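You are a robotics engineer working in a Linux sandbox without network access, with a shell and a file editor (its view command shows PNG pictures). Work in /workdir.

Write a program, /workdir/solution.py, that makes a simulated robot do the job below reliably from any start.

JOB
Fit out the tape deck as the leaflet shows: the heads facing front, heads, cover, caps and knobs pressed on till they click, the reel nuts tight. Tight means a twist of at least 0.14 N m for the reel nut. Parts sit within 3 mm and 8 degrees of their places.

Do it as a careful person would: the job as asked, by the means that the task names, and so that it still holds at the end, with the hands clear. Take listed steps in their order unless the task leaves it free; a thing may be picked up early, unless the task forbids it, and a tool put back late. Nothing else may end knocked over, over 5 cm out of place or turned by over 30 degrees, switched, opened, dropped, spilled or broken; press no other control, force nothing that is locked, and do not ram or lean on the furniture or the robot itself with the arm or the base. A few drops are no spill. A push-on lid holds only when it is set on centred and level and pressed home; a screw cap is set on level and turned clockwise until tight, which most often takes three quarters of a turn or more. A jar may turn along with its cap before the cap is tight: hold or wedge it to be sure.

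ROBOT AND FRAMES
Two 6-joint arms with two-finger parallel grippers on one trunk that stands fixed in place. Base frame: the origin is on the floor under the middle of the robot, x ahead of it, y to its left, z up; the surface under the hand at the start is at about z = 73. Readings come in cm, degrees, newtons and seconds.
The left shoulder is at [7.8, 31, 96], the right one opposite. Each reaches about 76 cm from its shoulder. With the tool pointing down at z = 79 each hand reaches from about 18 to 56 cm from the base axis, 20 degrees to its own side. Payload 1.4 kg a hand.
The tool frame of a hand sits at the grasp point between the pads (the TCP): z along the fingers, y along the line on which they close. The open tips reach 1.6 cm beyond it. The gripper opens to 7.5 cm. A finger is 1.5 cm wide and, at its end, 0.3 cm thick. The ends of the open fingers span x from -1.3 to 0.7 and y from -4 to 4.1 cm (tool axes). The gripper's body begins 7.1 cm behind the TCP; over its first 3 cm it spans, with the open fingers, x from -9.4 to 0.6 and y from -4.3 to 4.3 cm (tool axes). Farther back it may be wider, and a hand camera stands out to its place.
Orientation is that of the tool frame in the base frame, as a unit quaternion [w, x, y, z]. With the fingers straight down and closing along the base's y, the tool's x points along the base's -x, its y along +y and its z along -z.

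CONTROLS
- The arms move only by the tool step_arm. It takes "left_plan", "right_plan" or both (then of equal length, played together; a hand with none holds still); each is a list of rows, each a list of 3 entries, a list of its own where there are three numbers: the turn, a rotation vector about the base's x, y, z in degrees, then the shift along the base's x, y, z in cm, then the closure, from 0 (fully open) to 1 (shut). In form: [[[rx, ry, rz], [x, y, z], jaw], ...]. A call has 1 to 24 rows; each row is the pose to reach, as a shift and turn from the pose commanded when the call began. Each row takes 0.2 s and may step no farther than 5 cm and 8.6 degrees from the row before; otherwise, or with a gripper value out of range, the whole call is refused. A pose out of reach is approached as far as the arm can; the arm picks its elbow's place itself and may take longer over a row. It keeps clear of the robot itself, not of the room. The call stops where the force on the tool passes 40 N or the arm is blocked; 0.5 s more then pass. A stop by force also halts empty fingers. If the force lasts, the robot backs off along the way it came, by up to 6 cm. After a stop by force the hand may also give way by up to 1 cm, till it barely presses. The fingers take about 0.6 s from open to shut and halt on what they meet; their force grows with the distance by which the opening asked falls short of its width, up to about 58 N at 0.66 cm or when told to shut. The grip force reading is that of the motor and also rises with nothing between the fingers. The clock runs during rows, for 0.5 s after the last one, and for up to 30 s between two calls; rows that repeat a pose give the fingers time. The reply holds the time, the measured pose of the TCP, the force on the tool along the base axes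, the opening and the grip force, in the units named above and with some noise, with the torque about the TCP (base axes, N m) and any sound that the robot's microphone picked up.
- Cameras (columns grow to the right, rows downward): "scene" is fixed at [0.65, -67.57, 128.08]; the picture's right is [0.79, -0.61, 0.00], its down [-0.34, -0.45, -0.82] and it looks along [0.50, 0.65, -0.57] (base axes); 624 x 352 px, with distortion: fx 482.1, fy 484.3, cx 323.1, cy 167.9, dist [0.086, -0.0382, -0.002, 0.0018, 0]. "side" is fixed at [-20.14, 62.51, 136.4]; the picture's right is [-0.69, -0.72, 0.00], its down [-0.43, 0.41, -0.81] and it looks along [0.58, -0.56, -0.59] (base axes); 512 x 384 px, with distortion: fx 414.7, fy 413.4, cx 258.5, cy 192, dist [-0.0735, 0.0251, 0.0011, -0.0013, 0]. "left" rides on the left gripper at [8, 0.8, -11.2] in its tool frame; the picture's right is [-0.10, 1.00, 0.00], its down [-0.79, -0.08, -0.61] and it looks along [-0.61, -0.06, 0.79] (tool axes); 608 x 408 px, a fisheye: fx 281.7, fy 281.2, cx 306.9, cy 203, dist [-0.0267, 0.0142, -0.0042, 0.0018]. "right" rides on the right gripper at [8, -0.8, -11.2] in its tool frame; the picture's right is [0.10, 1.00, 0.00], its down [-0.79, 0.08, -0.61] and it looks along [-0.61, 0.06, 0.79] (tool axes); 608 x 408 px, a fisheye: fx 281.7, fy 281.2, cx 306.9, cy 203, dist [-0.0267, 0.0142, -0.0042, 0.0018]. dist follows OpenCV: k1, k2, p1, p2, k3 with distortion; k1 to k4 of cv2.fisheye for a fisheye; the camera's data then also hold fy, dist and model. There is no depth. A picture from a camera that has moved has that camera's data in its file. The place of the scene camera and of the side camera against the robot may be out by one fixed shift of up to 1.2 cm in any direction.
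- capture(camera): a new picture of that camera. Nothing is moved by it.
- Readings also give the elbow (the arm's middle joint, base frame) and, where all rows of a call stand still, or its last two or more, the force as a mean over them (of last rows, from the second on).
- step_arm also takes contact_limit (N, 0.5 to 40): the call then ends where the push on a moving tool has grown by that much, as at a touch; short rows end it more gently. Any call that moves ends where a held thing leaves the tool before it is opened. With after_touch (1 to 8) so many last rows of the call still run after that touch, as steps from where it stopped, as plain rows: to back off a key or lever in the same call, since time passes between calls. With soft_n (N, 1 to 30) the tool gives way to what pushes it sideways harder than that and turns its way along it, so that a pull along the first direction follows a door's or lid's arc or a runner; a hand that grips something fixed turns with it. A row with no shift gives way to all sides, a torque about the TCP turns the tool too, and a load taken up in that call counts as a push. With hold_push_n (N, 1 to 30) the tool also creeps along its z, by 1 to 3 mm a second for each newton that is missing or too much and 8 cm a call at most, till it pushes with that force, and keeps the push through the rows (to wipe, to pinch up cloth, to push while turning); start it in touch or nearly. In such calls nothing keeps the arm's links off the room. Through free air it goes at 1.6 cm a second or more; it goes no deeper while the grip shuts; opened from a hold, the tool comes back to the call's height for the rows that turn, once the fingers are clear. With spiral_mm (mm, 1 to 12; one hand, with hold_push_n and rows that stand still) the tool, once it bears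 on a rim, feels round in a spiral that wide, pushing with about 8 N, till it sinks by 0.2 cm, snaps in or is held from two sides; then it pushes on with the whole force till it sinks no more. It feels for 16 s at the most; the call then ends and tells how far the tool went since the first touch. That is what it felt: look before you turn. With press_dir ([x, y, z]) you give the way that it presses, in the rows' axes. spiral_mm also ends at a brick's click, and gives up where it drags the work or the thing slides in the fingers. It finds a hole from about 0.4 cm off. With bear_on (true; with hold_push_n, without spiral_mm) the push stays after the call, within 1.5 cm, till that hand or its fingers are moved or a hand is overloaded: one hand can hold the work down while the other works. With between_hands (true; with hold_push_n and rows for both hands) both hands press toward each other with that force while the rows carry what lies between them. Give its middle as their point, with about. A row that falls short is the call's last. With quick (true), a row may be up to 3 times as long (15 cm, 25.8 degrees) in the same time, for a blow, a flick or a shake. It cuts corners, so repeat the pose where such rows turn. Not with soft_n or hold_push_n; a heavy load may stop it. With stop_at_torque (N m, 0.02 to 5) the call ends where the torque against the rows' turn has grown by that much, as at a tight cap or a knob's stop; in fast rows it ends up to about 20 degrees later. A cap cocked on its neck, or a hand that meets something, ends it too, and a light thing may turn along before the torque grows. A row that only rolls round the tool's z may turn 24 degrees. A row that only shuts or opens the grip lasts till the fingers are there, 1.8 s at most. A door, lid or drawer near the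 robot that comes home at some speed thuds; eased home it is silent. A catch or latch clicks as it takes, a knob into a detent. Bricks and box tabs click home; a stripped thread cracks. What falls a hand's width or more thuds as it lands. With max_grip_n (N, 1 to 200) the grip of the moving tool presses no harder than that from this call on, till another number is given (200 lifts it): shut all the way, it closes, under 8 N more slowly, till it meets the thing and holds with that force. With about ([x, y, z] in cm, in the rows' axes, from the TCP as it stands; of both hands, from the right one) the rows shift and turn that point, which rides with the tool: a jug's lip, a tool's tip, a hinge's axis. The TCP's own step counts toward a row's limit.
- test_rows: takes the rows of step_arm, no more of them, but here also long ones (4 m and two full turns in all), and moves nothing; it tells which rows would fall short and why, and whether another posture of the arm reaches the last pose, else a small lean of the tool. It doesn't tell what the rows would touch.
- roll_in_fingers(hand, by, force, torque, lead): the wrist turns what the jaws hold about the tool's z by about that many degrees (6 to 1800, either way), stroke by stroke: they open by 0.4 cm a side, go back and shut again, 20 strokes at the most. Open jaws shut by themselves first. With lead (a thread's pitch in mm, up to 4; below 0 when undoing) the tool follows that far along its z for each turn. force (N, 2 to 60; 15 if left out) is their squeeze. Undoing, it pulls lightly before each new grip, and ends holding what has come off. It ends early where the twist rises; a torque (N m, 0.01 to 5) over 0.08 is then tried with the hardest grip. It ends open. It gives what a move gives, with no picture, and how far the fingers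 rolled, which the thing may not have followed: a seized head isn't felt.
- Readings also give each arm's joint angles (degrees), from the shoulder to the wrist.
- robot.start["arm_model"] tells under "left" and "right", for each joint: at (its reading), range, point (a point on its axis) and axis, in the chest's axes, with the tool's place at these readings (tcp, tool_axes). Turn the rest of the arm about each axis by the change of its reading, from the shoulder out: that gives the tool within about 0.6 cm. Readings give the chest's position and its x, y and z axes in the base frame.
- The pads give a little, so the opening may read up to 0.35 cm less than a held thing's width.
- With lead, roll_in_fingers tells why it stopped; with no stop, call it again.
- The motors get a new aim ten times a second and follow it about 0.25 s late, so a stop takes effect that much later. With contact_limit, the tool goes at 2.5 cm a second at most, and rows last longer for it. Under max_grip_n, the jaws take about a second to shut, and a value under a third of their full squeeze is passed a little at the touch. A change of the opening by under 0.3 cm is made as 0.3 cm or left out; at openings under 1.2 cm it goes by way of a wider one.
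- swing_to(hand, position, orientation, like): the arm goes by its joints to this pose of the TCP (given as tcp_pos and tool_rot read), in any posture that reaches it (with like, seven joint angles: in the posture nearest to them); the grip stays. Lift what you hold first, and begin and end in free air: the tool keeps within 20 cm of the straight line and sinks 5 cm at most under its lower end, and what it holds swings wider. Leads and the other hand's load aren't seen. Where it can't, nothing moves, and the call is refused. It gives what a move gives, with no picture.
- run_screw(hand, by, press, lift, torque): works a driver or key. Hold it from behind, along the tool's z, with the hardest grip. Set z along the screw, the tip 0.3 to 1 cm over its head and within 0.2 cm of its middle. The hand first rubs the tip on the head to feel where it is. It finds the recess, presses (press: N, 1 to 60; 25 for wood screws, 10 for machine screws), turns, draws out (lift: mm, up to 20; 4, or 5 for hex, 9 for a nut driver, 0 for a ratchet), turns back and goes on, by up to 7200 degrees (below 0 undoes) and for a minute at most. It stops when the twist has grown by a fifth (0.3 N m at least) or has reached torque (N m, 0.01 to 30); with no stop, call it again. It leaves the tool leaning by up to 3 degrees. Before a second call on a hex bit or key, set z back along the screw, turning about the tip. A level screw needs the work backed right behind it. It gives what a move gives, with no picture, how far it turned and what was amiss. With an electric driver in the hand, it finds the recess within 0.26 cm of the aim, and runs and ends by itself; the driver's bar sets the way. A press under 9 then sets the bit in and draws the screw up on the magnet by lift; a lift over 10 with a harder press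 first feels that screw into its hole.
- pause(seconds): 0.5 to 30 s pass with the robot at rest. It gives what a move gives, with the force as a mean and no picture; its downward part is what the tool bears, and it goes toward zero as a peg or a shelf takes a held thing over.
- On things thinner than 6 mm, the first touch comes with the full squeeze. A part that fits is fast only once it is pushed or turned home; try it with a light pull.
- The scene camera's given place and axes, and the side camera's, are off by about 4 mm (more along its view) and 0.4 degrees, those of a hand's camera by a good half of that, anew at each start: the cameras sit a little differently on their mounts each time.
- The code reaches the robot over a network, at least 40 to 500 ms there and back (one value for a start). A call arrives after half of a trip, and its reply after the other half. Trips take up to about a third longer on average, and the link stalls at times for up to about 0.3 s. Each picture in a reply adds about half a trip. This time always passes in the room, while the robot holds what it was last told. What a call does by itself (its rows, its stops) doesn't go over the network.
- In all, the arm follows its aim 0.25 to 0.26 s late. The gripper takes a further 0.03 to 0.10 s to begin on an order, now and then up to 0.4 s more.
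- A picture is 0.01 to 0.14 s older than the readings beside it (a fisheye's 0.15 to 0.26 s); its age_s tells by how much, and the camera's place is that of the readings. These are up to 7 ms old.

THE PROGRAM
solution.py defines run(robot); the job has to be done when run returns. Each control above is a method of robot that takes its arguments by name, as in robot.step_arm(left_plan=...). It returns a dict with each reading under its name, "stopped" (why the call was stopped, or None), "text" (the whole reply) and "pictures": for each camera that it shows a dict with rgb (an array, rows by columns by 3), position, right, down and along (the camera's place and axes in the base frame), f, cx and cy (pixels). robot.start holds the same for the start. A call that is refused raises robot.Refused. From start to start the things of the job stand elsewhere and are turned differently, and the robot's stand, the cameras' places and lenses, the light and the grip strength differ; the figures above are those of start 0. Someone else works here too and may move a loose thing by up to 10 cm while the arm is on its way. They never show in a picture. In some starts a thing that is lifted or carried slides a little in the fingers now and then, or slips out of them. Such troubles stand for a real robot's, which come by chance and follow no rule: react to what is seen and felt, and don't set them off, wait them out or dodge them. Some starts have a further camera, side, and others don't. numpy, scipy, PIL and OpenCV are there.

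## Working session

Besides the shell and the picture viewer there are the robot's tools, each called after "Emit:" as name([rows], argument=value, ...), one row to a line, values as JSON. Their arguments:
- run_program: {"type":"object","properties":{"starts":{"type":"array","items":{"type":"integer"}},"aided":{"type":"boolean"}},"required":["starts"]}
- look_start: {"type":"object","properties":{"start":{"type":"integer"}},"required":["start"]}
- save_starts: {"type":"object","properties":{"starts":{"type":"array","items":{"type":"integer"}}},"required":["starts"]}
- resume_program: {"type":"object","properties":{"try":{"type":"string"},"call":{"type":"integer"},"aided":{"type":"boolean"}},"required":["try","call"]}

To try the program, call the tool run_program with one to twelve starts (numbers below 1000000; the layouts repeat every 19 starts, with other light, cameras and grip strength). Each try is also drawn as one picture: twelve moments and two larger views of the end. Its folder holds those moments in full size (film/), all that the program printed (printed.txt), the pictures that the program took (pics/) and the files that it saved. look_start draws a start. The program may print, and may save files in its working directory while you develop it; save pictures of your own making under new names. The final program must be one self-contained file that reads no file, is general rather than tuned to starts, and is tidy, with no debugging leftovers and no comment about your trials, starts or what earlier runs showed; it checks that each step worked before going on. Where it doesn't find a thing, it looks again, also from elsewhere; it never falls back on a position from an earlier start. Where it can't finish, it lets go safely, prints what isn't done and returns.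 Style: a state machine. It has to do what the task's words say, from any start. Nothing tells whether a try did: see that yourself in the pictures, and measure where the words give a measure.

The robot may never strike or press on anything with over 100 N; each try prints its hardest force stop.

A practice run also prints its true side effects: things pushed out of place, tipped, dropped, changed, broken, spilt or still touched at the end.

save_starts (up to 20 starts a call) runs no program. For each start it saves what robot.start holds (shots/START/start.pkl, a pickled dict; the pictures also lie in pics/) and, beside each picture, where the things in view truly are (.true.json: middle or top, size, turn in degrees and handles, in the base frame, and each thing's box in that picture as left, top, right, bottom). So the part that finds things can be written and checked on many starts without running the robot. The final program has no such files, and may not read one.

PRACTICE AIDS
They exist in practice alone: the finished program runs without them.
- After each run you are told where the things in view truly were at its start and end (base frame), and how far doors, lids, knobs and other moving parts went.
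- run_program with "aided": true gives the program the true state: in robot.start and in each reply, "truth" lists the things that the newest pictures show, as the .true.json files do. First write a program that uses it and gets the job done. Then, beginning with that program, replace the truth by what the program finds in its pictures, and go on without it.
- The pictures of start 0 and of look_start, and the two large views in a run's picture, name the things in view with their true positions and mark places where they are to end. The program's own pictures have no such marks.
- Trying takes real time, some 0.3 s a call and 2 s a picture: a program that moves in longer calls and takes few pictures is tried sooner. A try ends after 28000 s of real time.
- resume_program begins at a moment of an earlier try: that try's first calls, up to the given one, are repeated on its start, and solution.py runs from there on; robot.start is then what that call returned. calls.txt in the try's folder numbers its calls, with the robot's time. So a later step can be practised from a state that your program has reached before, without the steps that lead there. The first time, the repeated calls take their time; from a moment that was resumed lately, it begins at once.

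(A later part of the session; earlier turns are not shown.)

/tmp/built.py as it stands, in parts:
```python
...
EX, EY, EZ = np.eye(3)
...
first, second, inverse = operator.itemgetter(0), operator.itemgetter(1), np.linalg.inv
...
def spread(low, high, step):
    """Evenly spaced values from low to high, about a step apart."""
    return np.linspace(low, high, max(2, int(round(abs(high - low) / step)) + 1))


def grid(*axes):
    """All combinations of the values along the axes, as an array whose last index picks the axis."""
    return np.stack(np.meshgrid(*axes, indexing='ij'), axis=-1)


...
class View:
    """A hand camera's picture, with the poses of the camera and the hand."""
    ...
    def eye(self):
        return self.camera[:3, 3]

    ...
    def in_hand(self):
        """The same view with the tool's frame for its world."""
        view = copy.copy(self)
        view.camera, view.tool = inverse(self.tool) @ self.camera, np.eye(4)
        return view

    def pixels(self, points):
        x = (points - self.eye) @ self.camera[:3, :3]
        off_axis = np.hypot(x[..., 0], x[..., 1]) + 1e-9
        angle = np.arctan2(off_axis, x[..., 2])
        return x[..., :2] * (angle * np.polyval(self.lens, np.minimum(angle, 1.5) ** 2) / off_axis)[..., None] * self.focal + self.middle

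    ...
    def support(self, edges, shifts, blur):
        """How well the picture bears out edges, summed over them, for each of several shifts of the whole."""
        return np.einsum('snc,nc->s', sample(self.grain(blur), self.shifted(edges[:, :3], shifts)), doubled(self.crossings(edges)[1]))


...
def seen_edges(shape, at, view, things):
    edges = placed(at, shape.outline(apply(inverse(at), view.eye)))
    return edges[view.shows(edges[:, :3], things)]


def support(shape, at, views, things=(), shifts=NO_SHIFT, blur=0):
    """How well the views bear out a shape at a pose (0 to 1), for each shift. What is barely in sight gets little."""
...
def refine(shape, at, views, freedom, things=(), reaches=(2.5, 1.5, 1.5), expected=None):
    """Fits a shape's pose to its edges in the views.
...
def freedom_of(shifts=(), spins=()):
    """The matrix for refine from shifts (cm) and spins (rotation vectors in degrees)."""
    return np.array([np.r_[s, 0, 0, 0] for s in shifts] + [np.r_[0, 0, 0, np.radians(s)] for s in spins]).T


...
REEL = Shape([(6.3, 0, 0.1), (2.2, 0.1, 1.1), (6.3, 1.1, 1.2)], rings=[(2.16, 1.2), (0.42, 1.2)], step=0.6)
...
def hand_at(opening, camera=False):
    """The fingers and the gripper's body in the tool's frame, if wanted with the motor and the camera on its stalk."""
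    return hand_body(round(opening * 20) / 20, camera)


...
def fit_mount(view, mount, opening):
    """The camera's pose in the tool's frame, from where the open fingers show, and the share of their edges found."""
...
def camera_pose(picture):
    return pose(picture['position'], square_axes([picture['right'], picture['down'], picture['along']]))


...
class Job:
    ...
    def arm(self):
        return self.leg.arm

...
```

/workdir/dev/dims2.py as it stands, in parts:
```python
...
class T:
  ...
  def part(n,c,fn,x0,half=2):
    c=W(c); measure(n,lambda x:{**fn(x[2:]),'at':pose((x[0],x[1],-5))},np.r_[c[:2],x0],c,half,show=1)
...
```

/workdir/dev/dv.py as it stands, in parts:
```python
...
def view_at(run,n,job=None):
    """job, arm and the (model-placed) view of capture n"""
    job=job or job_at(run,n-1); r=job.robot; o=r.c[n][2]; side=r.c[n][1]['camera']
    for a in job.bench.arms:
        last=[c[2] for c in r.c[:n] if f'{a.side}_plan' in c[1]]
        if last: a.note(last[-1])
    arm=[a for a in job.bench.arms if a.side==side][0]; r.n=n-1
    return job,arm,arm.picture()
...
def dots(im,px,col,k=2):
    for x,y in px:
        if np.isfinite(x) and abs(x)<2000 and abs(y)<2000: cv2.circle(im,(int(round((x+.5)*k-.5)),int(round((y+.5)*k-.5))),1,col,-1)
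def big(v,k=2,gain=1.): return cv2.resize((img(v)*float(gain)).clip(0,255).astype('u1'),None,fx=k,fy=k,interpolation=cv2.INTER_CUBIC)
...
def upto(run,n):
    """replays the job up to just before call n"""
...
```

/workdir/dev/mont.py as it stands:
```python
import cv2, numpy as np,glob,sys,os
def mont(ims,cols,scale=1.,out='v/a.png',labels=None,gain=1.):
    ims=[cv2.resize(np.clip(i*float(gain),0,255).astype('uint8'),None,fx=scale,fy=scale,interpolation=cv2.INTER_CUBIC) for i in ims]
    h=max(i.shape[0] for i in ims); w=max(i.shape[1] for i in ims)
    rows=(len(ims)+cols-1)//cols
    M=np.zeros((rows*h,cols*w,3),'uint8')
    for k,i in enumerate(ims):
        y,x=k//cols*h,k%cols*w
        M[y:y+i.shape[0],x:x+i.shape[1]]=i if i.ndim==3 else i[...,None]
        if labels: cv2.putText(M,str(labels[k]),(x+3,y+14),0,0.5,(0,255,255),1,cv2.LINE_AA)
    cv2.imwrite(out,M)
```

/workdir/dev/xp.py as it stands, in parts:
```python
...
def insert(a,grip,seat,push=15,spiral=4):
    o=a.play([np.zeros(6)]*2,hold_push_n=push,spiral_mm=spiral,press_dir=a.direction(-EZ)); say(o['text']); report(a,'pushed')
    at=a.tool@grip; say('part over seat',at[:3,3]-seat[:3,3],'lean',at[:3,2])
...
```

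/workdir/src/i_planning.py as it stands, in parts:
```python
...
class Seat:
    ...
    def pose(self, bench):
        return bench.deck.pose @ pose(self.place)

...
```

```bash
cd /workdir; sed -n 1,257p src/f_calibration.py | grep -n -A45 "def fit_mount\|def locate_surely\|class Fix" | cut -c1-170 | head -150; grep -n "REEL \|REEL=\|STAND\b\|^TIP\|^FINGER" src/e_scene.py; cat dev/stub.py; ls dev
```

```text
109:def fit_mount(view, mount, opening):
110-    """The camera's pose in the tool's frame, from where the open fingers show, and the share of their edges found."""
111-    edges, own = finger_edges(opening), view.in_hand()
112-    own.camera = mount
113-    shifts = grid(*[spread(-0.72, 0.72, 0.08)] * 3).reshape(-1, 3)
114-    scores = sum(own.support(part, shifts, 1.0) for part in np.array_split(edges, 12))
115-    motion = np.r_[-shifts[np.argmax(scores)], 0, 0, 0]
116-    stiffness = np.diag(np.repeat([0.3, 0.15 * DEGREE], 3) ** -2.0)
117-    for reach in (3, 2, 1.5, 1.5):
118-        own.camera = moved(mount, motion[:3], motion[3:])
119-        normals, weights = own.match(edges, reach)
120-        misfit, slope = own.misfit(edges[:, :3], normals)
121-        jacobian = -np.c_[slope, cross(edges[:, :3] - own.eye, slope)]
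122-        weighted = jacobian.T * weights * robust_weights(misfit, reach / 2) * 0.25
123-        motion = motion - np.linalg.solve(weighted @ jacobian + stiffness, weighted @ misfit + stiffness @ motion)
124-    return moved(mount, motion[:3], motion[3:]), np.mean((weights > 0.3) & (abs(misfit) < 0.7))
125-
126-
127-@dataclass
128:class Fix:
129-    """A camera's pose as a picture shows it, with the deck's place on the mat."""
130-    camera: np.ndarray
131-    information: np.ndarray
132-    deck: np.ndarray
133-    deck_doubt: np.ndarray
134-    on_mat: np.ndarray  # of the bold marks in sight: how many were found, and how many there are
135-    on_deck: np.ndarray
136-
137-    @property
138-    def found(self):
139-        return self.on_mat[0] + self.on_deck[0]
140-
141-    def sound(self):
142-        return self.found > max(30, 0.45 * self.on_mat[1] + 0.8 * self.on_deck[1]) and self.on_deck[0] > 0.75 * self.on_deck[1] - 15
143-
144-
145-def locate(view, doubt, things, deck_at, deck_doubt, with_mat=True, start=np.zeros(6)):
146-    """Fits the camera's pose, from a start beside the expected one, and the deck's x, y and heading to their marks."""
147-    view, expected = copy.copy(view), view.camera
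148-    marks = placed(deck_at, DECK_MARKS)
149-    if with_mat:
150-        facing_away = np.sum((view.eye - MAT_EDGE[:, :3]) * cross(MAT_EDGE[:, 3:6], EZ), axis=1) < -1
151-        marks = np.vstack([marks, MAT_RIM, MAT_LINES, MAT_EDGE[facing_away]])
152-    of_deck = np.arange(len(marks)) < len(DECK_MARKS)
153-    range_ = length(marks[:, :3] - view.eye)
154-    keep = (range_ < 55) & (view.eye[2] - marks[:, 2] > 0.1 * range_) & view.shows(marks[:, :3], things, 0.2)
155-    marks, of_deck, range_ = marks[keep], of_deck[keep], range_[keep]
156-    bold = marks[:, 9] == 0
157-    stiffness = np.zeros((9, 9))
158-    stiffness[:6, :6], stiffness[6:, 6:] = np.linalg.inv(doubt), np.linalg.inv(deck_doubt)
159-    spread_cm = math.sqrt(np.trace(doubt[:3, :3]) + (np.trace(deck_doubt[:2, :2]) if of_deck.any() else 0))
160-    reach = np.clip(2.5 * view.focal[0] * (spread_cm / 22 + math.sqrt(np.trace(doubt[3:, 3:]))), 3, 16)
161-    motion, information, good = np.r_[start, 0, 0, 0], np.zeros((9, 9)), np.zeros(len(marks), bool)
162-    view.camera = moved(expected, start[:3], start[3:])
163-
164-    def deck_motion():
165-        return moved(deck_at, (*motion[6:8], 0), motion[8] * EZ) @ inverse(deck_at)
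166-
167-    for reach in np.r_[np.geomspace(reach, 2, 2 + int(math.log2(reach / 2) * 1.5)), 1.5] if bold.sum() > 10 else ():
168-        used = np.ones(len(marks), bool) if reach < 5 else bold
169-        now = np.where(of_deck[:, None], placed(deck_motion(), marks), marks)
170-        normals, weights = view.match(now[used], reach)
171-        for scale in np.geomspace(max(0.5, reach / 2), max(0.5, reach / 6), 4):
172-            points = np.where(of_deck[:, None], apply(deck_motion(), marks[:, :3]), marks[:, :3])[used]
173-            misfit, slope = view.misfit(points, normals)
--
187:def locate_surely(view, doubt, things, deck_at, deck_doubt):
188-    """Like locate; while too few marks are found, it tries again with more doubt and from other likely poses."""
189-    fix = locate(view, doubt, things, deck_at, deck_doubt)
190-    if fix.on_deck[0] < 0.8 * fix.on_deck[1] - 30:
191-        deck_doubt = deck_doubt + np.diag([0.15, 0.15, 0.3 * DEGREE]) ** 2
192-    wider, widest = (4 * doubt + np.diag(size / LEVERS) ** 2 for size in (0.2, 0.8))
193-    sizes, ways = np.linalg.eigh(wider * np.outer(LEVERS, LEVERS))
194-    starts = [f * math.sqrt(sizes[k]) * ways[:, k] / LEVERS for k in (5, 4, 3) for f in (0.8, -0.8)]
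195-    for doubt, start in [(wider, np.zeros(6)), (widest, np.zeros(6))] + [(wider, start) for start in starts]:
196-        if fix.found > 0.6 * fix.on_mat[1] + 0.9 * fix.on_deck[1]:
197-            break
198-        other = locate(view, doubt, things, deck_at, deck_doubt, start=start)
199-        fix = other if other.found > 1.03 * fix.found else fix
200-    return fix
201-
202-
203-def find_rectangles(feature, xs, ys, half, band):
204-    """Poses of rectangles that have much of a feature inside and little just outside, the best ones first."""
205-    step = xs[1] - xs[0]
206-    pad = int((math.hypot(*half) + band) / step) + 2
207-    feature = np.pad(feature, pad, constant_values=np.nan).astype(np.float32)
208-    outline = rectangle(-half[0], half[0], -half[1], half[1], 0, 2.0)
209-    outward = band * cross(outline[:, 3:], EZ)
210-    inside = grid(spread(1 - half[0], half[0] - 1, 4), spread(1 - half[1], half[1] - 1, 4), (0,)).reshape(-1, 3)
211-
212-    def at(points, angle):
213-        cells = np.round(points @ turn(EZ, angle).T / step).astype(int) + pad
214-        return np.array([feature[i:i + len(xs), j:j + len(ys)] for i, j, _ in cells])
215-
216-    found = []
217-    for angle in range(0, 180, 3):
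218-        score = np.nansum(at(outline[:, :3] - outward, angle) - at(outline[:, :3] + outward, angle), axis=0)
219-        score = cv2.GaussianBlur(score + np.nansum(at(inside, angle) - 0.7, axis=0), (0, 0), 0.7 * band / step)
220-        i, j = np.unravel_index(np.argmax(score), score.shape)
221-        found.append((score[i, j], pose((xs[i], ys[j], 0), turn(EZ, angle))))
222-    scores = np.array([score for score, _ in found])
223-    peaks = (scores >= np.roll(scores, 1)) & (scores >= np.roll(scores, -1))
224-    return [found[k][1] for k in np.lexsort((-scores, ~peaks))]
225-
226-
227-def find_deck(view, doubt):
228-    """Finds the deck, whose plate is a bright rectangle, in a view whose world is the base frame."""
229-    xs, ys = np.arange(20, 76, 0.7), np.arange(-45, 45, 0.7)
230-    points = grid(xs, ys, (MAT_HEIGHT + PLATE_Z,)).reshape(-1, 3)
231-    brightness = np.where(view.shows(points, margin=0.5), np.log(sample(view.colour, view.pixels(points)).mean(1) + 8), np.nan)
232-    bright = np.clip((brightness - np.nanpercentile(brightness, 95) + 0.75) / 0.3, 0, 1).reshape(len(xs), len(ys))
29:STAND = Shape([(1.6, 0, 3.2), (0.3, 3.2, 4.1)], step=0.6)
39:REEL = Shape([(6.3, 0, 0.1), (2.2, 0.1, 1.1), (6.3, 1.1, 1.2)], rings=[(2.16, 1.2), (0.42, 1.2)], step=0.6)
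122:             2, (-EZ,), reversible=True, stand=STAND, stand_height=3.2)
185:TIP = np.array([0.1, 0.0, 1.5])  # between the ends of the fingers, in the tool's frame
187:FINGER = [(1.55, -0.45, 0.0, 0.3), (-1.2, -2.9, 0.08, 0.8), (-5.1, -6.4, 0.25, 2.45), (-7.1, -9.4, 0.25, 2.5)]
188:FINGER_NEAR = 0.7
189:FINGER_EDGES = [((-1.19, -0.02, 0.7), (-4.14, 0.16, -2.6)), ((0.68, 2.44, -5.1), (0.66, 1.13, -1.9)),
import sys
sys.path.insert(0, '/workdir/dev')
import runner


def run(robot):
    runner.main(robot, None, 4300)
__pycache__
att.py
ba0.pkl
ba0.py
ba1.pkl
ba1.py
ba2.pkl
ba2.py
base.py
blind.py
build.py
calls.py
col.py
crop.py
dbg.py
dbg2.py
dbg3.py
dims.py
dims2.py
dims3.py
dims4.py
dv.py
ed.py
ends.py
f1.py
f10.py
f11.py
f2.py
f3.py
f4.py
f5.py
f6.py
f7.py
f8.py
f9.py
fake.py
fing.py
fing2.py
fing3.py
fing4.py
fing5.py
found0.pkl
found1.pkl
found10.pkl
found11.pkl
found12.pkl
found13.pkl
found14.pkl
found15.pkl
found16.pkl
found17.pkl
found18.pkl
found2.pkl
found3.pkl
found4.pkl
found5.pkl
found6.pkl
found7.pkl
found8.pkl
found9.pkl
fric.py
fric2.py
fric3.py
fviews.pkl
g1.py
g2.py
g3.py
g4.py
g5.py
g6.py
g7.py
g8.py
geo.py
hd.sh
held.py
j3.py
km.py
km2.pkl
km2.py
km3.py
l2.py
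layouts.py
lg.sh
lib.py
lint.py
mont.py
old_xp_solution.py
pics.py
prof.py
reelik.py
room.py
room2.py
room3.py
room4.py
runner.py
show.py
solution_024.py
stiff.py
stiff2.py
stub.py
surveys.pkl
sw.py
sw2.py
t1.py
t_arcs.py
t_cover.py
t_cover2.py
t_find.py
t_heads.py
t_orient.py
t_parts.py
t_plan.py
t_tables.py
views0.pkl
vis0.py
xp.py
z1.py
zoom.py
zoom2.py
```

```bash
cd /workdir; for r in runs/023_start2064 runs/023_start2083; do echo $r; grep -n -A14 "^plan reel" $r/log.txt | cut -c1-200 | head -40; done; cat dev/dv.py dev/runner.py
```

```text
runs/023_start2064
runs/023_start2083
"""helpers to look into a recorded run"""
import sys; sys.path.insert(0,'/workdir/dev')
import runner,lib,cv2,numpy as np
from mont import mont
m=runner.module(lambda *a:print(*map(runner.fmt,a))); globals().update({k:v for k,v in vars(m).items() if not k.startswith('__')})
class Replay:
    class Refused(Exception): pass
    def __init__(s,run,n): s.c=lib.calls(run); s.n=n; s.start=lib.unpack(s.c[0][2])
    def __getattr__(s,name):
        def call(**kw):
            s.n+=1; assert s.c[s.n][0]==name,(s.n,name,s.c[s.n][0]); return lib.unpack(s.c[s.n][2])
        return call
def job_at(run,n):
    """the job at the last checkpoint at or before call n, with a replaying robot"""
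    k,name,data=[c for c in runner.checkpoints(run) if c[0]<=n][-1]; r=Replay(run,k); job,_=runner.loads(m,data,r); job.state=m.State[name]; return job
def view_at(run,n,job=None):
    """job, arm and the (model-placed) view of capture n"""
    job=job or job_at(run,n-1); r=job.robot; o=r.c[n][2]; side=r.c[n][1]['camera']
    for a in job.bench.arms:
        last=[c[2] for c in r.c[:n] if f'{a.side}_plan' in c[1]]
        if last: a.note(last[-1])
    arm=[a for a in job.bench.arms if a.side==side][0]; r.n=n-1
    return job,arm,arm.picture()
def img(v): return v.colour[...,::-1].clip(0,255).astype('u1').copy()
def dots(im,px,col,k=2):
    for x,y in px:
        if np.isfinite(x) and abs(x)<2000 and abs(y)<2000: cv2.circle(im,(int(round((x+.5)*k-.5)),int(round((y+.5)*k-.5))),1,col,-1)
def big(v,k=2,gain=1.): return cv2.resize((img(v)*float(gain)).clip(0,255).astype('u1'),None,fx=k,fy=k,interpolation=cv2.INTER_CUBIC)
def crop(v,c,h,n=260,things=(),gain=1.):
    z=unit(c-v.eye); x=unit(cross(z,EZ)); y=cross(z,x); g=np.linspace(-h,h,n)
    im=(sample(v.colour,v.pixels(c+g[None,:,None]*x+g[:,None,None]*y))[...,::-1]*gain).clip(0,255).astype('u1').copy()
    for t in things:
        P=seen_edges(t.shape,t.pose,v,())[:,:3]-v.eye; P=P*(length(c-v.eye)/(P@z))[:,None]
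        for a,b in zip(P@x,P@y): cv2.circle(im,(int((a+h)/2/h*(n-1)),int((b+h)/2/h*(n-1))),1,(0,255,0),-1)
    return im
class Halt(Exception): pass
def upto(run,n):
    """replays the job up to just before call n"""
    job=job_at(run,n-1); r=job.robot; real=Replay.__getattr__
    def ga(s,name):
        f=real(s,name)
        def g(**kw):
            if s.n==n-1: raise Halt
            return f(**kw)
        return g
    Replay.__getattr__=ga; nt=m.note; m.note=lambda *a:None
    try:
        while True: job.state=getattr(job,job.state.value)()
    except Halt: pass
    Replay.__getattr__=real; m.note=nt; return job
"""dev runner: loads src/* as module sol, logs notes, checkpoints the job at each state"""
import sys,os,types,pickle,time,traceback,io,glob,shutil
sys.path.insert(0,'/workdir/dev')
import lib
def module(note=None):
    m=types.ModuleType('sol'); sys.modules['sol']=m
    if note: m.note=note
    lib.load(m.__dict__); m.np.set_printoptions(suppress=True,precision=2,linewidth=250,legacy='1.25')
    return m
def constants(m):
    c={k:v for k,v in vars(m).items() if isinstance(v,(m.Kind,m.Body,m.Thing))}
    c.update({f'HEADS{k}':h for k,h in enumerate(m.HEADS)}); return c
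def dumps(m,job,extra):
    ids={id(v):k for k,v in constants(m).items()}; ids[id(job.robot)]='robot'
    f=io.BytesIO(); p=pickle.Pickler(f); p.persistent_id=lambda o:ids.get(id(o)); p.dump((job,extra)); return f.getvalue()
def loads(m,data,robot):
    c=constants(m); c['robot']=robot
    u=pickle.Unpickler(io.BytesIO(data)); u.persistent_load=c.__getitem__; return u.load()
def checkpoints(run):
    out=[]
    with open(f'/workdir/runs/{run}/states.pkl','rb') as f:
        while True:
            try: out.append(pickle.load(f))
            except (EOFError,pickle.UnpicklingError): return out
def fmt(a):
    import numpy as np
    if isinstance(a,(float,np.floating)): return '%.2f'%a
    if isinstance(a,(list,tuple)): return '('+' '.join(map(fmt,a))+')'
    if isinstance(a,np.ndarray) and a.ndim==1: return '['+' '.join(('%.2f'%x).replace('0.','.',1) if abs(x)<1 and a.dtype.kind=='f' else '%.1f'%x if a.dtype.kind=='f' else str(x) for x in a)+']'
    return str(a)
def main(robot,steps=None,seconds=3600,resume=None,patch=None):
    lib.watchdog(seconds); robot=lib.Recorder(robot); log=open('log.txt','w'); T0=time.time(); C0=time.process_time()
    def note(*a): print('%4d'%robot.n,*map(fmt,a),file=log,flush=True)
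    m=module(note); states=open('states.pkl','wb')
    open('source.py','w').write(''.join(open(f).read() for f in sorted(glob.glob('/workdir/src/[a-z]_*.py'))))
    if patch: patch(m)
    if resume:
        n,name,data=[c for c in checkpoints(resume[0]) if c[0]==resume[1]][resume[2] if len(resume)>2 else -1]
        job,_=loads(m,data,robot); job.state=m.State[name]; robot.n=n
    else:
        job=m.Job(robot)
        if steps is not None: job.steps=steps(job.steps)
    for s in m.State:
        def wrap(f,s=s):
            def g(self,*a):
                if not a: pickle.dump((robot.n,s.name,dumps(m,self,None)),states); states.flush()
                return f(self,*a)
            return g
        setattr(m.Job,s.value,wrap(getattr(m.Job,s.value)))
    try: job.run()
    except Exception: traceback.print_exc(file=sys.stdout); traceback.print_exc(file=log)
    print('real %.0f cpu %.0f calls %d'%(time.time()-T0,time.process_time()-C0,robot.n))
def number(): return int(os.getcwd().split('start')[-1].split('_')[0])
```

```bash
cd /workdir; for r in runs/02[123]_*; do f=$r/log.txt; [ -f $f ] || continue; awk -v r=$(basename $r) '/^plan reel \[|^plan reel [0-9]/{p=1; d=$0} p&&/look/{l=$0} p&&/down/{dn=$0} p&&/shut/{print r, l, "|", dn, "|", $0; p=0}' $f; done | sed 's/  */ /g' | cut -c1-230
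```

```text
(no output)
```

```bash
cd /workdir; for r in runs/023_start2064 runs/023_start2083; do echo $r; grep -A16 " plan reel [0-9]" $r/log.txt | cut -c1-200 | head -18; done; for r in runs/02[123]_*; do f=$r/log.txt; [ -f $f ] || continue; awk -v r=$(basename $r) '/ plan reel [0-9]/{p=1; d=$0} p&&/look/{l=$0} p&&/down/{dn=$0} p&&/shut/{print r, l, "|", dn, "|", $0; p=0}' $f; done | sed 's/  */ /g; s/_start/ /' | cut -c1-200
```

```text
runs/023_start2064
 424 plan reel 9.40 ((left 1.20 h144 t11 c0.3 [-35.   8.] h101 t4 c1.6 ))
 424 == PICK full reel t 638.00
 425    swing left 1 True None [.06 .14 .16]
 426    look left True [90 99] [153 158] [.04 .02 .02]
 426    track [-.01 -.04 .04] [.00 .00 .00] 1.43
 429    swing left 5 True None [-.13 -.05 .17]
 430    look left False [22 23] [0 0] [.09 -.20 .09]
 432    down [.06 -.06 -.05] [.89 -1.1 3.8] None
 433    shut 1.30 1.20 [.05 .02 .01]
 434 == ENTER full reel t 664.60
 436    swing left 4 True None [-.15 -.08 .27]
 438    look left False [0 0] [46 63] [-.05 -.05 -.04]
 438    grip [.00 .01 .01] -0.00 [.39]
 439    swing right 1 True None [-.21 -.13 -.01]
 439    watcher True
 440    look right True [92 92] [113 123] [-.07 -.04 -.00]
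 440    held False [-.06 .04 -.06] [.09 -.34 .00] [.69]
--
runs/023_start2083
 409 plan reel 9.40 ((left 1.20 h145 t11 c0.3 [-35.   8.] h102 t4 c1.7 ))
 409 == PICK full reel t 727.30
 410    swing left 1 True None [.18 .08 .20]
 411    look left True [90 98] [154 157] [.06 .04 .00]
 411    track [-.03 -.03 .02] [.00 .00 .00] 1.44
 414    swing left 5 True None [-.21 -.22 .17]
 415    look left False [28 29] [0 0] [.04 -.22 .12]
 417    down [.03 -.01 -.00] [2.0 -1.4 2.3] None
 418    shut 1.32 1.20 [.05 .15 .04]
 419 == ENTER full reel t 756.80
 421    swing left 4 True None [-.15 .07 .04]
 422    look left False [0 0] [44 58] [-.02 -.06 -.08]
 422    grip [-.01 .00 .00] 0.00 [.46]
 423    swing right 1 True None [.24 .32 -.05]
 423    watcher True
 424    look right True [87 87] [113 117] [-.03 -.06 -.03]
 424    held False [.03 -.04 -.09] [-.08 -.05 -.00] [.70]
--
022 2034 412 look left True [68 73] [0 0] [-.06 .01 .01] | 415 down [-.01 .03 .01] [.80 -2.8 3.7] None | 416 shut 1.29 1.20 [-.07 .08 .03]
022 2034 439 look right True [45 60] [0 0] [.29 -.05 -.41] | 442 down [-.02 .00 .03] [-.19 -2.2 2.7] None | 443 shut 1.29 1.20 [-.07 .05 .00]
022 2036 429 look left True [62 77] [0 0] [.00 .01 -.05] | 431 down [.11 -.08 .11] [-.50 -2.6 3.9] None | 434 shut 1.23 1.20 [-.09 .00 .20]
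022 2036 458 look right True [74 82] [0 0] [.03 -.04 -.11] | 460 down [.04 .07 .12] [-.90 -.72 .89] None | 461 shut 1.27 1.20 [.07 .15 .19]
022 2037 405 look left True [87 99] [0 0] [.01 -.04 -.12] | 408 down [.03 -.15 -.08] [.71 -3.0 4.4] None | 410 shut 1.29 1.20 [-.07 .05 -.10]
022 2037 434 look right True [67 94] [0 0] [.01 -.04 -.24] | 437 down [.14 .03 -.13] [.40 -.31 .90] None | 440 shut 1.25 1.20 [.06 .03 .17]
022 2038 403 look left True [49 63] [0 0] [.05 -.05 -.12] | 406 down [.04 -.07 .18] [1.1 -2.9 3.5] None | 408 shut 1.30 1.20 [-.09 .20 .25]
022 2038 429 look right True [80 90] [0 0] [-.03 .07 -.20] | 432 down [.00 .08 .10] [-1.5 -2.9 3.0] None | 433 shut 1.21 1.20 [.06 .13 .09]
022 2039 376 look left True [66 80] [0 0] [.08 -.04 -.10] | 378 down [-.11 .01 -.06] [.77 -2.7 3.1] None | 379 shut 1.34 1.20 [-.19 .13 .14]
022 2039 400 look right True [34 42] [0 0] [.03 .01 .00] | 403 down [.01 -.03 .03] [.32 -1.8 .97] None | 404 shut 1.20 1.20 [.08 .09 .06]
022 2041 383 look left True [78 88] [0 0] [-.00 .00 -.01] | 385 down [-.06 .03 -.09] [.61 -.74 3.7] None | 386 shut 1.28 1.20 [-.11 .12 .01]
022 2041 412 look left True [45 46] [0 0] [-.22 .01 .04] | 415 down [-.01 .07 .06] [-5.8 -2.6 3.7] None | 416 shut 1.24 1.20 [.06 .09 .14]
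022 2043 435 look left True [78 79] [0 0] [.01 -.08 -.10] | 437 down [.04 -.05 .00] [-.39 -1.6 2.9] None | 438 shut 1.25 1.20 [.04 .03 .18]
022 2043 459 look right True [75 86] [0 0] [.12 .03 .02] | 462 down [.04 -.05 .02] [-.98 -2.6 3.8] None | 463 shut 1.25 1.20 [.03 -.00 .07]
022 2046 497 look left True [63 73] [0 0] [-.04 .01 .01] | 499 down [.04 .06 .05] [-.19 .17 -3.6] None | 500 shut 1.22 1.20 [.01 .12 .26]
022 2046 521 look right True [45 59] [0 0] [.09 .02 -.04] | 524 down [-.01 -.07 -.17] [.68 -2.7 3.7] None | 526 shut 1.21 1.20 [.00 .14 .09]
022 2047 393 look left True [74 82] [0 0] [-.05 -.00 -.03] | 396 down [-.09 -.01 .13] [.58 -1.8 -.10] None | 398 shut 1.27 1.20 [-.06 .06 .02]
022 2047 419 look right True [38 53] [0 0] [.02 -.01 .00] | 421 down [.03 .04 .00] [.23 -1.9 3.9] None | 422 shut 1.22 1.20 [.04 .11 -.03]
022 2048 376 look left True [62 79] [0 0] [.02 -.01 -.06] | 378 down [-.03 .07 -.02] [1.8 -2.8 3.9] None | 379 shut 1.21 1.20 [-.07 .18 .24]
022 2048 401 look right True [41 56] [0 0] [.31 .12 -.18] | 404 down [.05 -.01 .15] [-.49 -1.4 1.4] None | 407 shut 1.18 1.20 [.06 .17 .13]
022 2050 561 look left True [60 90] [0 0] [.03 -.03 -.10] | 564 down [-.05 .04 .22] [1.3 -3.9 4.3] None | 566 shut 1.24 1.20 [-.07 .12 .16]
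022 2050 589 look right True [84 85] [0 0] [.29 -.13 .05] | 591 down [.07 .01 -.09] [.61 -2.6 2.2] None | 592 shut 1.21 1.20 [.13 .08 .07]
023 2052 427 look left True [51 57] [0 0] [-.02 .00 -.01] | 429 down [.00 -.14 .19] [.70 -.32 1.2] None | 431 shut 1.32 1.20 [-.11 .06 -.07]
023 2052 452 look right True [41 55] [0 0] [.17 -.05 -.05] | 455 down [.02 -.11 -.06] [.80 -1.0 2.1] None | 456 shut 1.26 1.20 [.05 .01 -.02]
023 2054 407 look left True [75 84] [0 0] [-.03 .01 .01] | 409 down [-.03 .13 -.01] [.04 -2.2 1.8] None | 410 shut 1.26 1.20 [-.03 .17 .02]
023 2054 431 look right True [47 63] [0 0] [.17 -.08 -.07] | 433 down [-.10 -.04 -.04] [.80 1.4 -4.8] None | 434 shut 1.22 1.20 [-.07 .10 .08]
023 2059 439 look left True [70 71] [0 0] [-.06 -.01 .00] | 442 down [.02 -.10 -.14] [-.22 -1.8 .97] None | 444 shut 1.18 1.20 [.01 .11 .25]
023 2059 466 look right True [77 82] [0 0] [-.02 -.02 -.11] | 468 down [-.04 -.02 .08] [-.96 -2.7 2.9] None | 469 shut 1.28 1.20 [.06 .01 .09]
023 2060 374 look left True [73 81] [0 0] [.01 .00 .06] | 377 down [-.03 .05 .04] [.30 -.30 -.20] None | 378 shut 1.27 1.20 [-.16 .18 .07]
023 2060 404 look left True [41 44] [0 0] [-.25 .05 .09] | 407 down [.01 -.05 -.02] [-4.9 -3.0 3.6] None | 408 shut 1.24 1.20 [.05 -.03 .07]
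023 2061 494 look left True [82 83] [0 0] [-.02 -.01 -.03] | 497 down [.02 -.06 .08] [-.49 -1.5 3.3] None | 498 shut 1.22 1.20 [.02 .01 .26]
023 2061 520 look right True [69 84] [0 0] [-.02 -.01 .00] | 522 down [-.02 .04 .03] [-.40 -2.9 3.1] None | 523 shut 1.26 1.20 [.01 .05 .02]
023 2063 424 look left True [68 83] [0 0] [.01 -.01 -.04] | 426 down [.02 -.02 .07] [.91 -1.8 2.4] None | 427 shut 1.30 1.20 [-.02 .01 .03]
023 2063 449 look right True [44 56] [0 0] [-.08 -.05 -.04] | 452 down [-.04 .01 -.01] [.28 -1.6 3.0] None | 453 shut 1.24 1.20 [-.02 .07 -.04]
023 2064 430 look left False [22 23] [0 0] [.09 -.20 .09] | 432 down [.06 -.06 -.05] [.89 -1.1 3.8] None | 433 shut 1.30 1.20 [.05 .02 .01]
023 2064 474 look right True [38 53] [0 0] [.03 -.03 -.05] | 476 down [.03 -.00 -.03] [-.90 -1.1 3.2] None | 477 shut 1.37 1.20 [-.08 .07 .02]
023 2065 416 look left True [34 42] [0 0] [.02 -.04 -.25] | 419 down [-.12 .00 -.02] [.48 -1.6 2.6] None | 420 shut 1.26 1.20 [-.12 .05 -.00]
023 2065 443 look right True [39 59] [0 0] [.07 .01 -.02] | 445 down [.11 .03 .09] [.68 -1.6 2.8] None | 447 shut 1.22 1.20 [.05 .02 -.04]
023 2069 586 look left True [81 82] [0 0] [.02 -.05 -.21] | 589 down [-.12 .04 .03] [1.1 -1.9 3.1] None | 590 shut 1.25 1.20 [-.11 .08 .01]
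023 2069 612 look right True [71 90] [0 0] [.03 .03 .10] | 615 down [.05 -.06 -.03] [-.57 -3.5 4.1] None | 616 shut 1.25 1.20 [.10 -.01 .17]
023 2070 420 look left True [70 88] [0 0] [.02 -.00 -.03] | 423 down [-.03 -.06 .01] [1.2 -1.2 1.4] None | 424 shut 1.25 1.20 [-.08 .03 .09]
023 2070 446 look right True [38 50] [0 0] [.02 -.02 -.04] | 448 down [-.04 -.10 -.11] [1.2 .30 -1.2] None | 450 shut 1.20 1.20 [-.03 .09 .07]
023 2083 415 look left False [28 29] [0 0] [.04 -.22 .12] | 417 down [.03 -.01 -.00] [2.0 -1.4 2.3] None | 418 shut 1.32 1.20 [.05 .15 .04]
023 2083 440 look right True [42 50] [0 0] [.10 .03 .00] | 443 down [.01 .08 .04] [.31 -1.0 4.0] None | 444 shut 1.20 1.20 [.01 .12 .07]
```

```bash
cd /workdir; cat > dev/r1.py <<'E'
import sys; sys.path.insert(0,'/workdir/dev')
from dv import *
import json
from PIL import Image
out=[]
def fit_in_hand(own, at):
    shifts=grid(spread(-1.5,1.5,.25),spread(-2,2,.08),spread(-1.5,1.5,.3)).reshape(-1,3)
    sc=support(REEL,at,[own],(),shifts,1.0)
    b=pose(shifts[np.argmax(sc)])@at
    r=refine(REEL,b,[own],freedom_of(np.diag([.5,.5,.5]),[3*EX,3*EZ]),(),reaches=(5,4,2.5,1.5,1.5))
    return r,support(REEL,r,[own])[0]
def show(own,*ats):
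    im=big(own,2,1.5)
    for at,col in zip(ats,((0,0,255),(0,255,0))): dots(im,own.pixels(seen_edges(REEL,at,own,())[:,:3]),col)
    out.append(im[:560,300:900])
for run,n in (('023_start2064',430),('023_start2083',415)):
    job=upto(run,n); job,arm,v=view_at(run,n,job)
    exp=inverse(v.tool)@job.part.pose; own=v.in_hand()
    r,s=fit_in_hand(own,exp)
    print(run,'expected',exp[:3,3],exp[:3,2],'fit',r[:3,3],r[:3,2],s,'way',job.leg.start.empty_way, 'opening',arm.opening, 'mount',arm.calibration.mount[:3,3])
    show(own,exp,r)
    mount0=inverse(arm.reading)@camera_pose(arm.robot.c[n][2]['pictures']['left']) if 0 else None
def load(f):
    j=json.load(open(f+'.json')); j['rgb']=np.array(Image.open(f+'.png').convert('RGB')); return j
d='runs/024_start2102/pics/'
p=load(d+'475_left')
mount=arm.calibration.mount
v=View(p,mount,np.eye(4),hand_at(7.5)); mount,share=fit_mount(v,mount,7.5); print('mount',mount[:3,3],share)
v=View(load(d+'480_left'),mount,np.eye(4),hand_at(4.0))
r,s=fit_in_hand(v,exp); print('2102 fit',r[:3,3],r[:3,2],s)
show(v,exp,r)
cv2.imwrite('v/a.png',np.hstack(out))
E
python dev/r1.py 2>&1 | tail -20
```

```text
023_start2064 expected [-0.09 -0.93  8.66] [-0.01  0.98 -0.19] fit [-0.32 -1.07  8.89] [-0.01  0.98 -0.18] 0.6313388591972643 way [array([ 2.44, -1.74,  1.  ])] opening 4.01 mount [  7.76   0.62 -11.  ]
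023_start2083 expected [-0.3  -0.92  8.69] [-0.01  0.98 -0.19] fit [-0.6  -1.12  9.22] [-0.    0.98 -0.18] 0.6159312727042192 way [array([ 2.45, -1.73,  1.  ])] opening 4.14 mount [  8.06   0.82 -11.32]
mount [  7.99   1.22 -11.21] 0.9626865671641791
2102 fit [ 0.19 -1.2   8.23] [-0.01  0.98 -0.18] 0.48259733266544996
```

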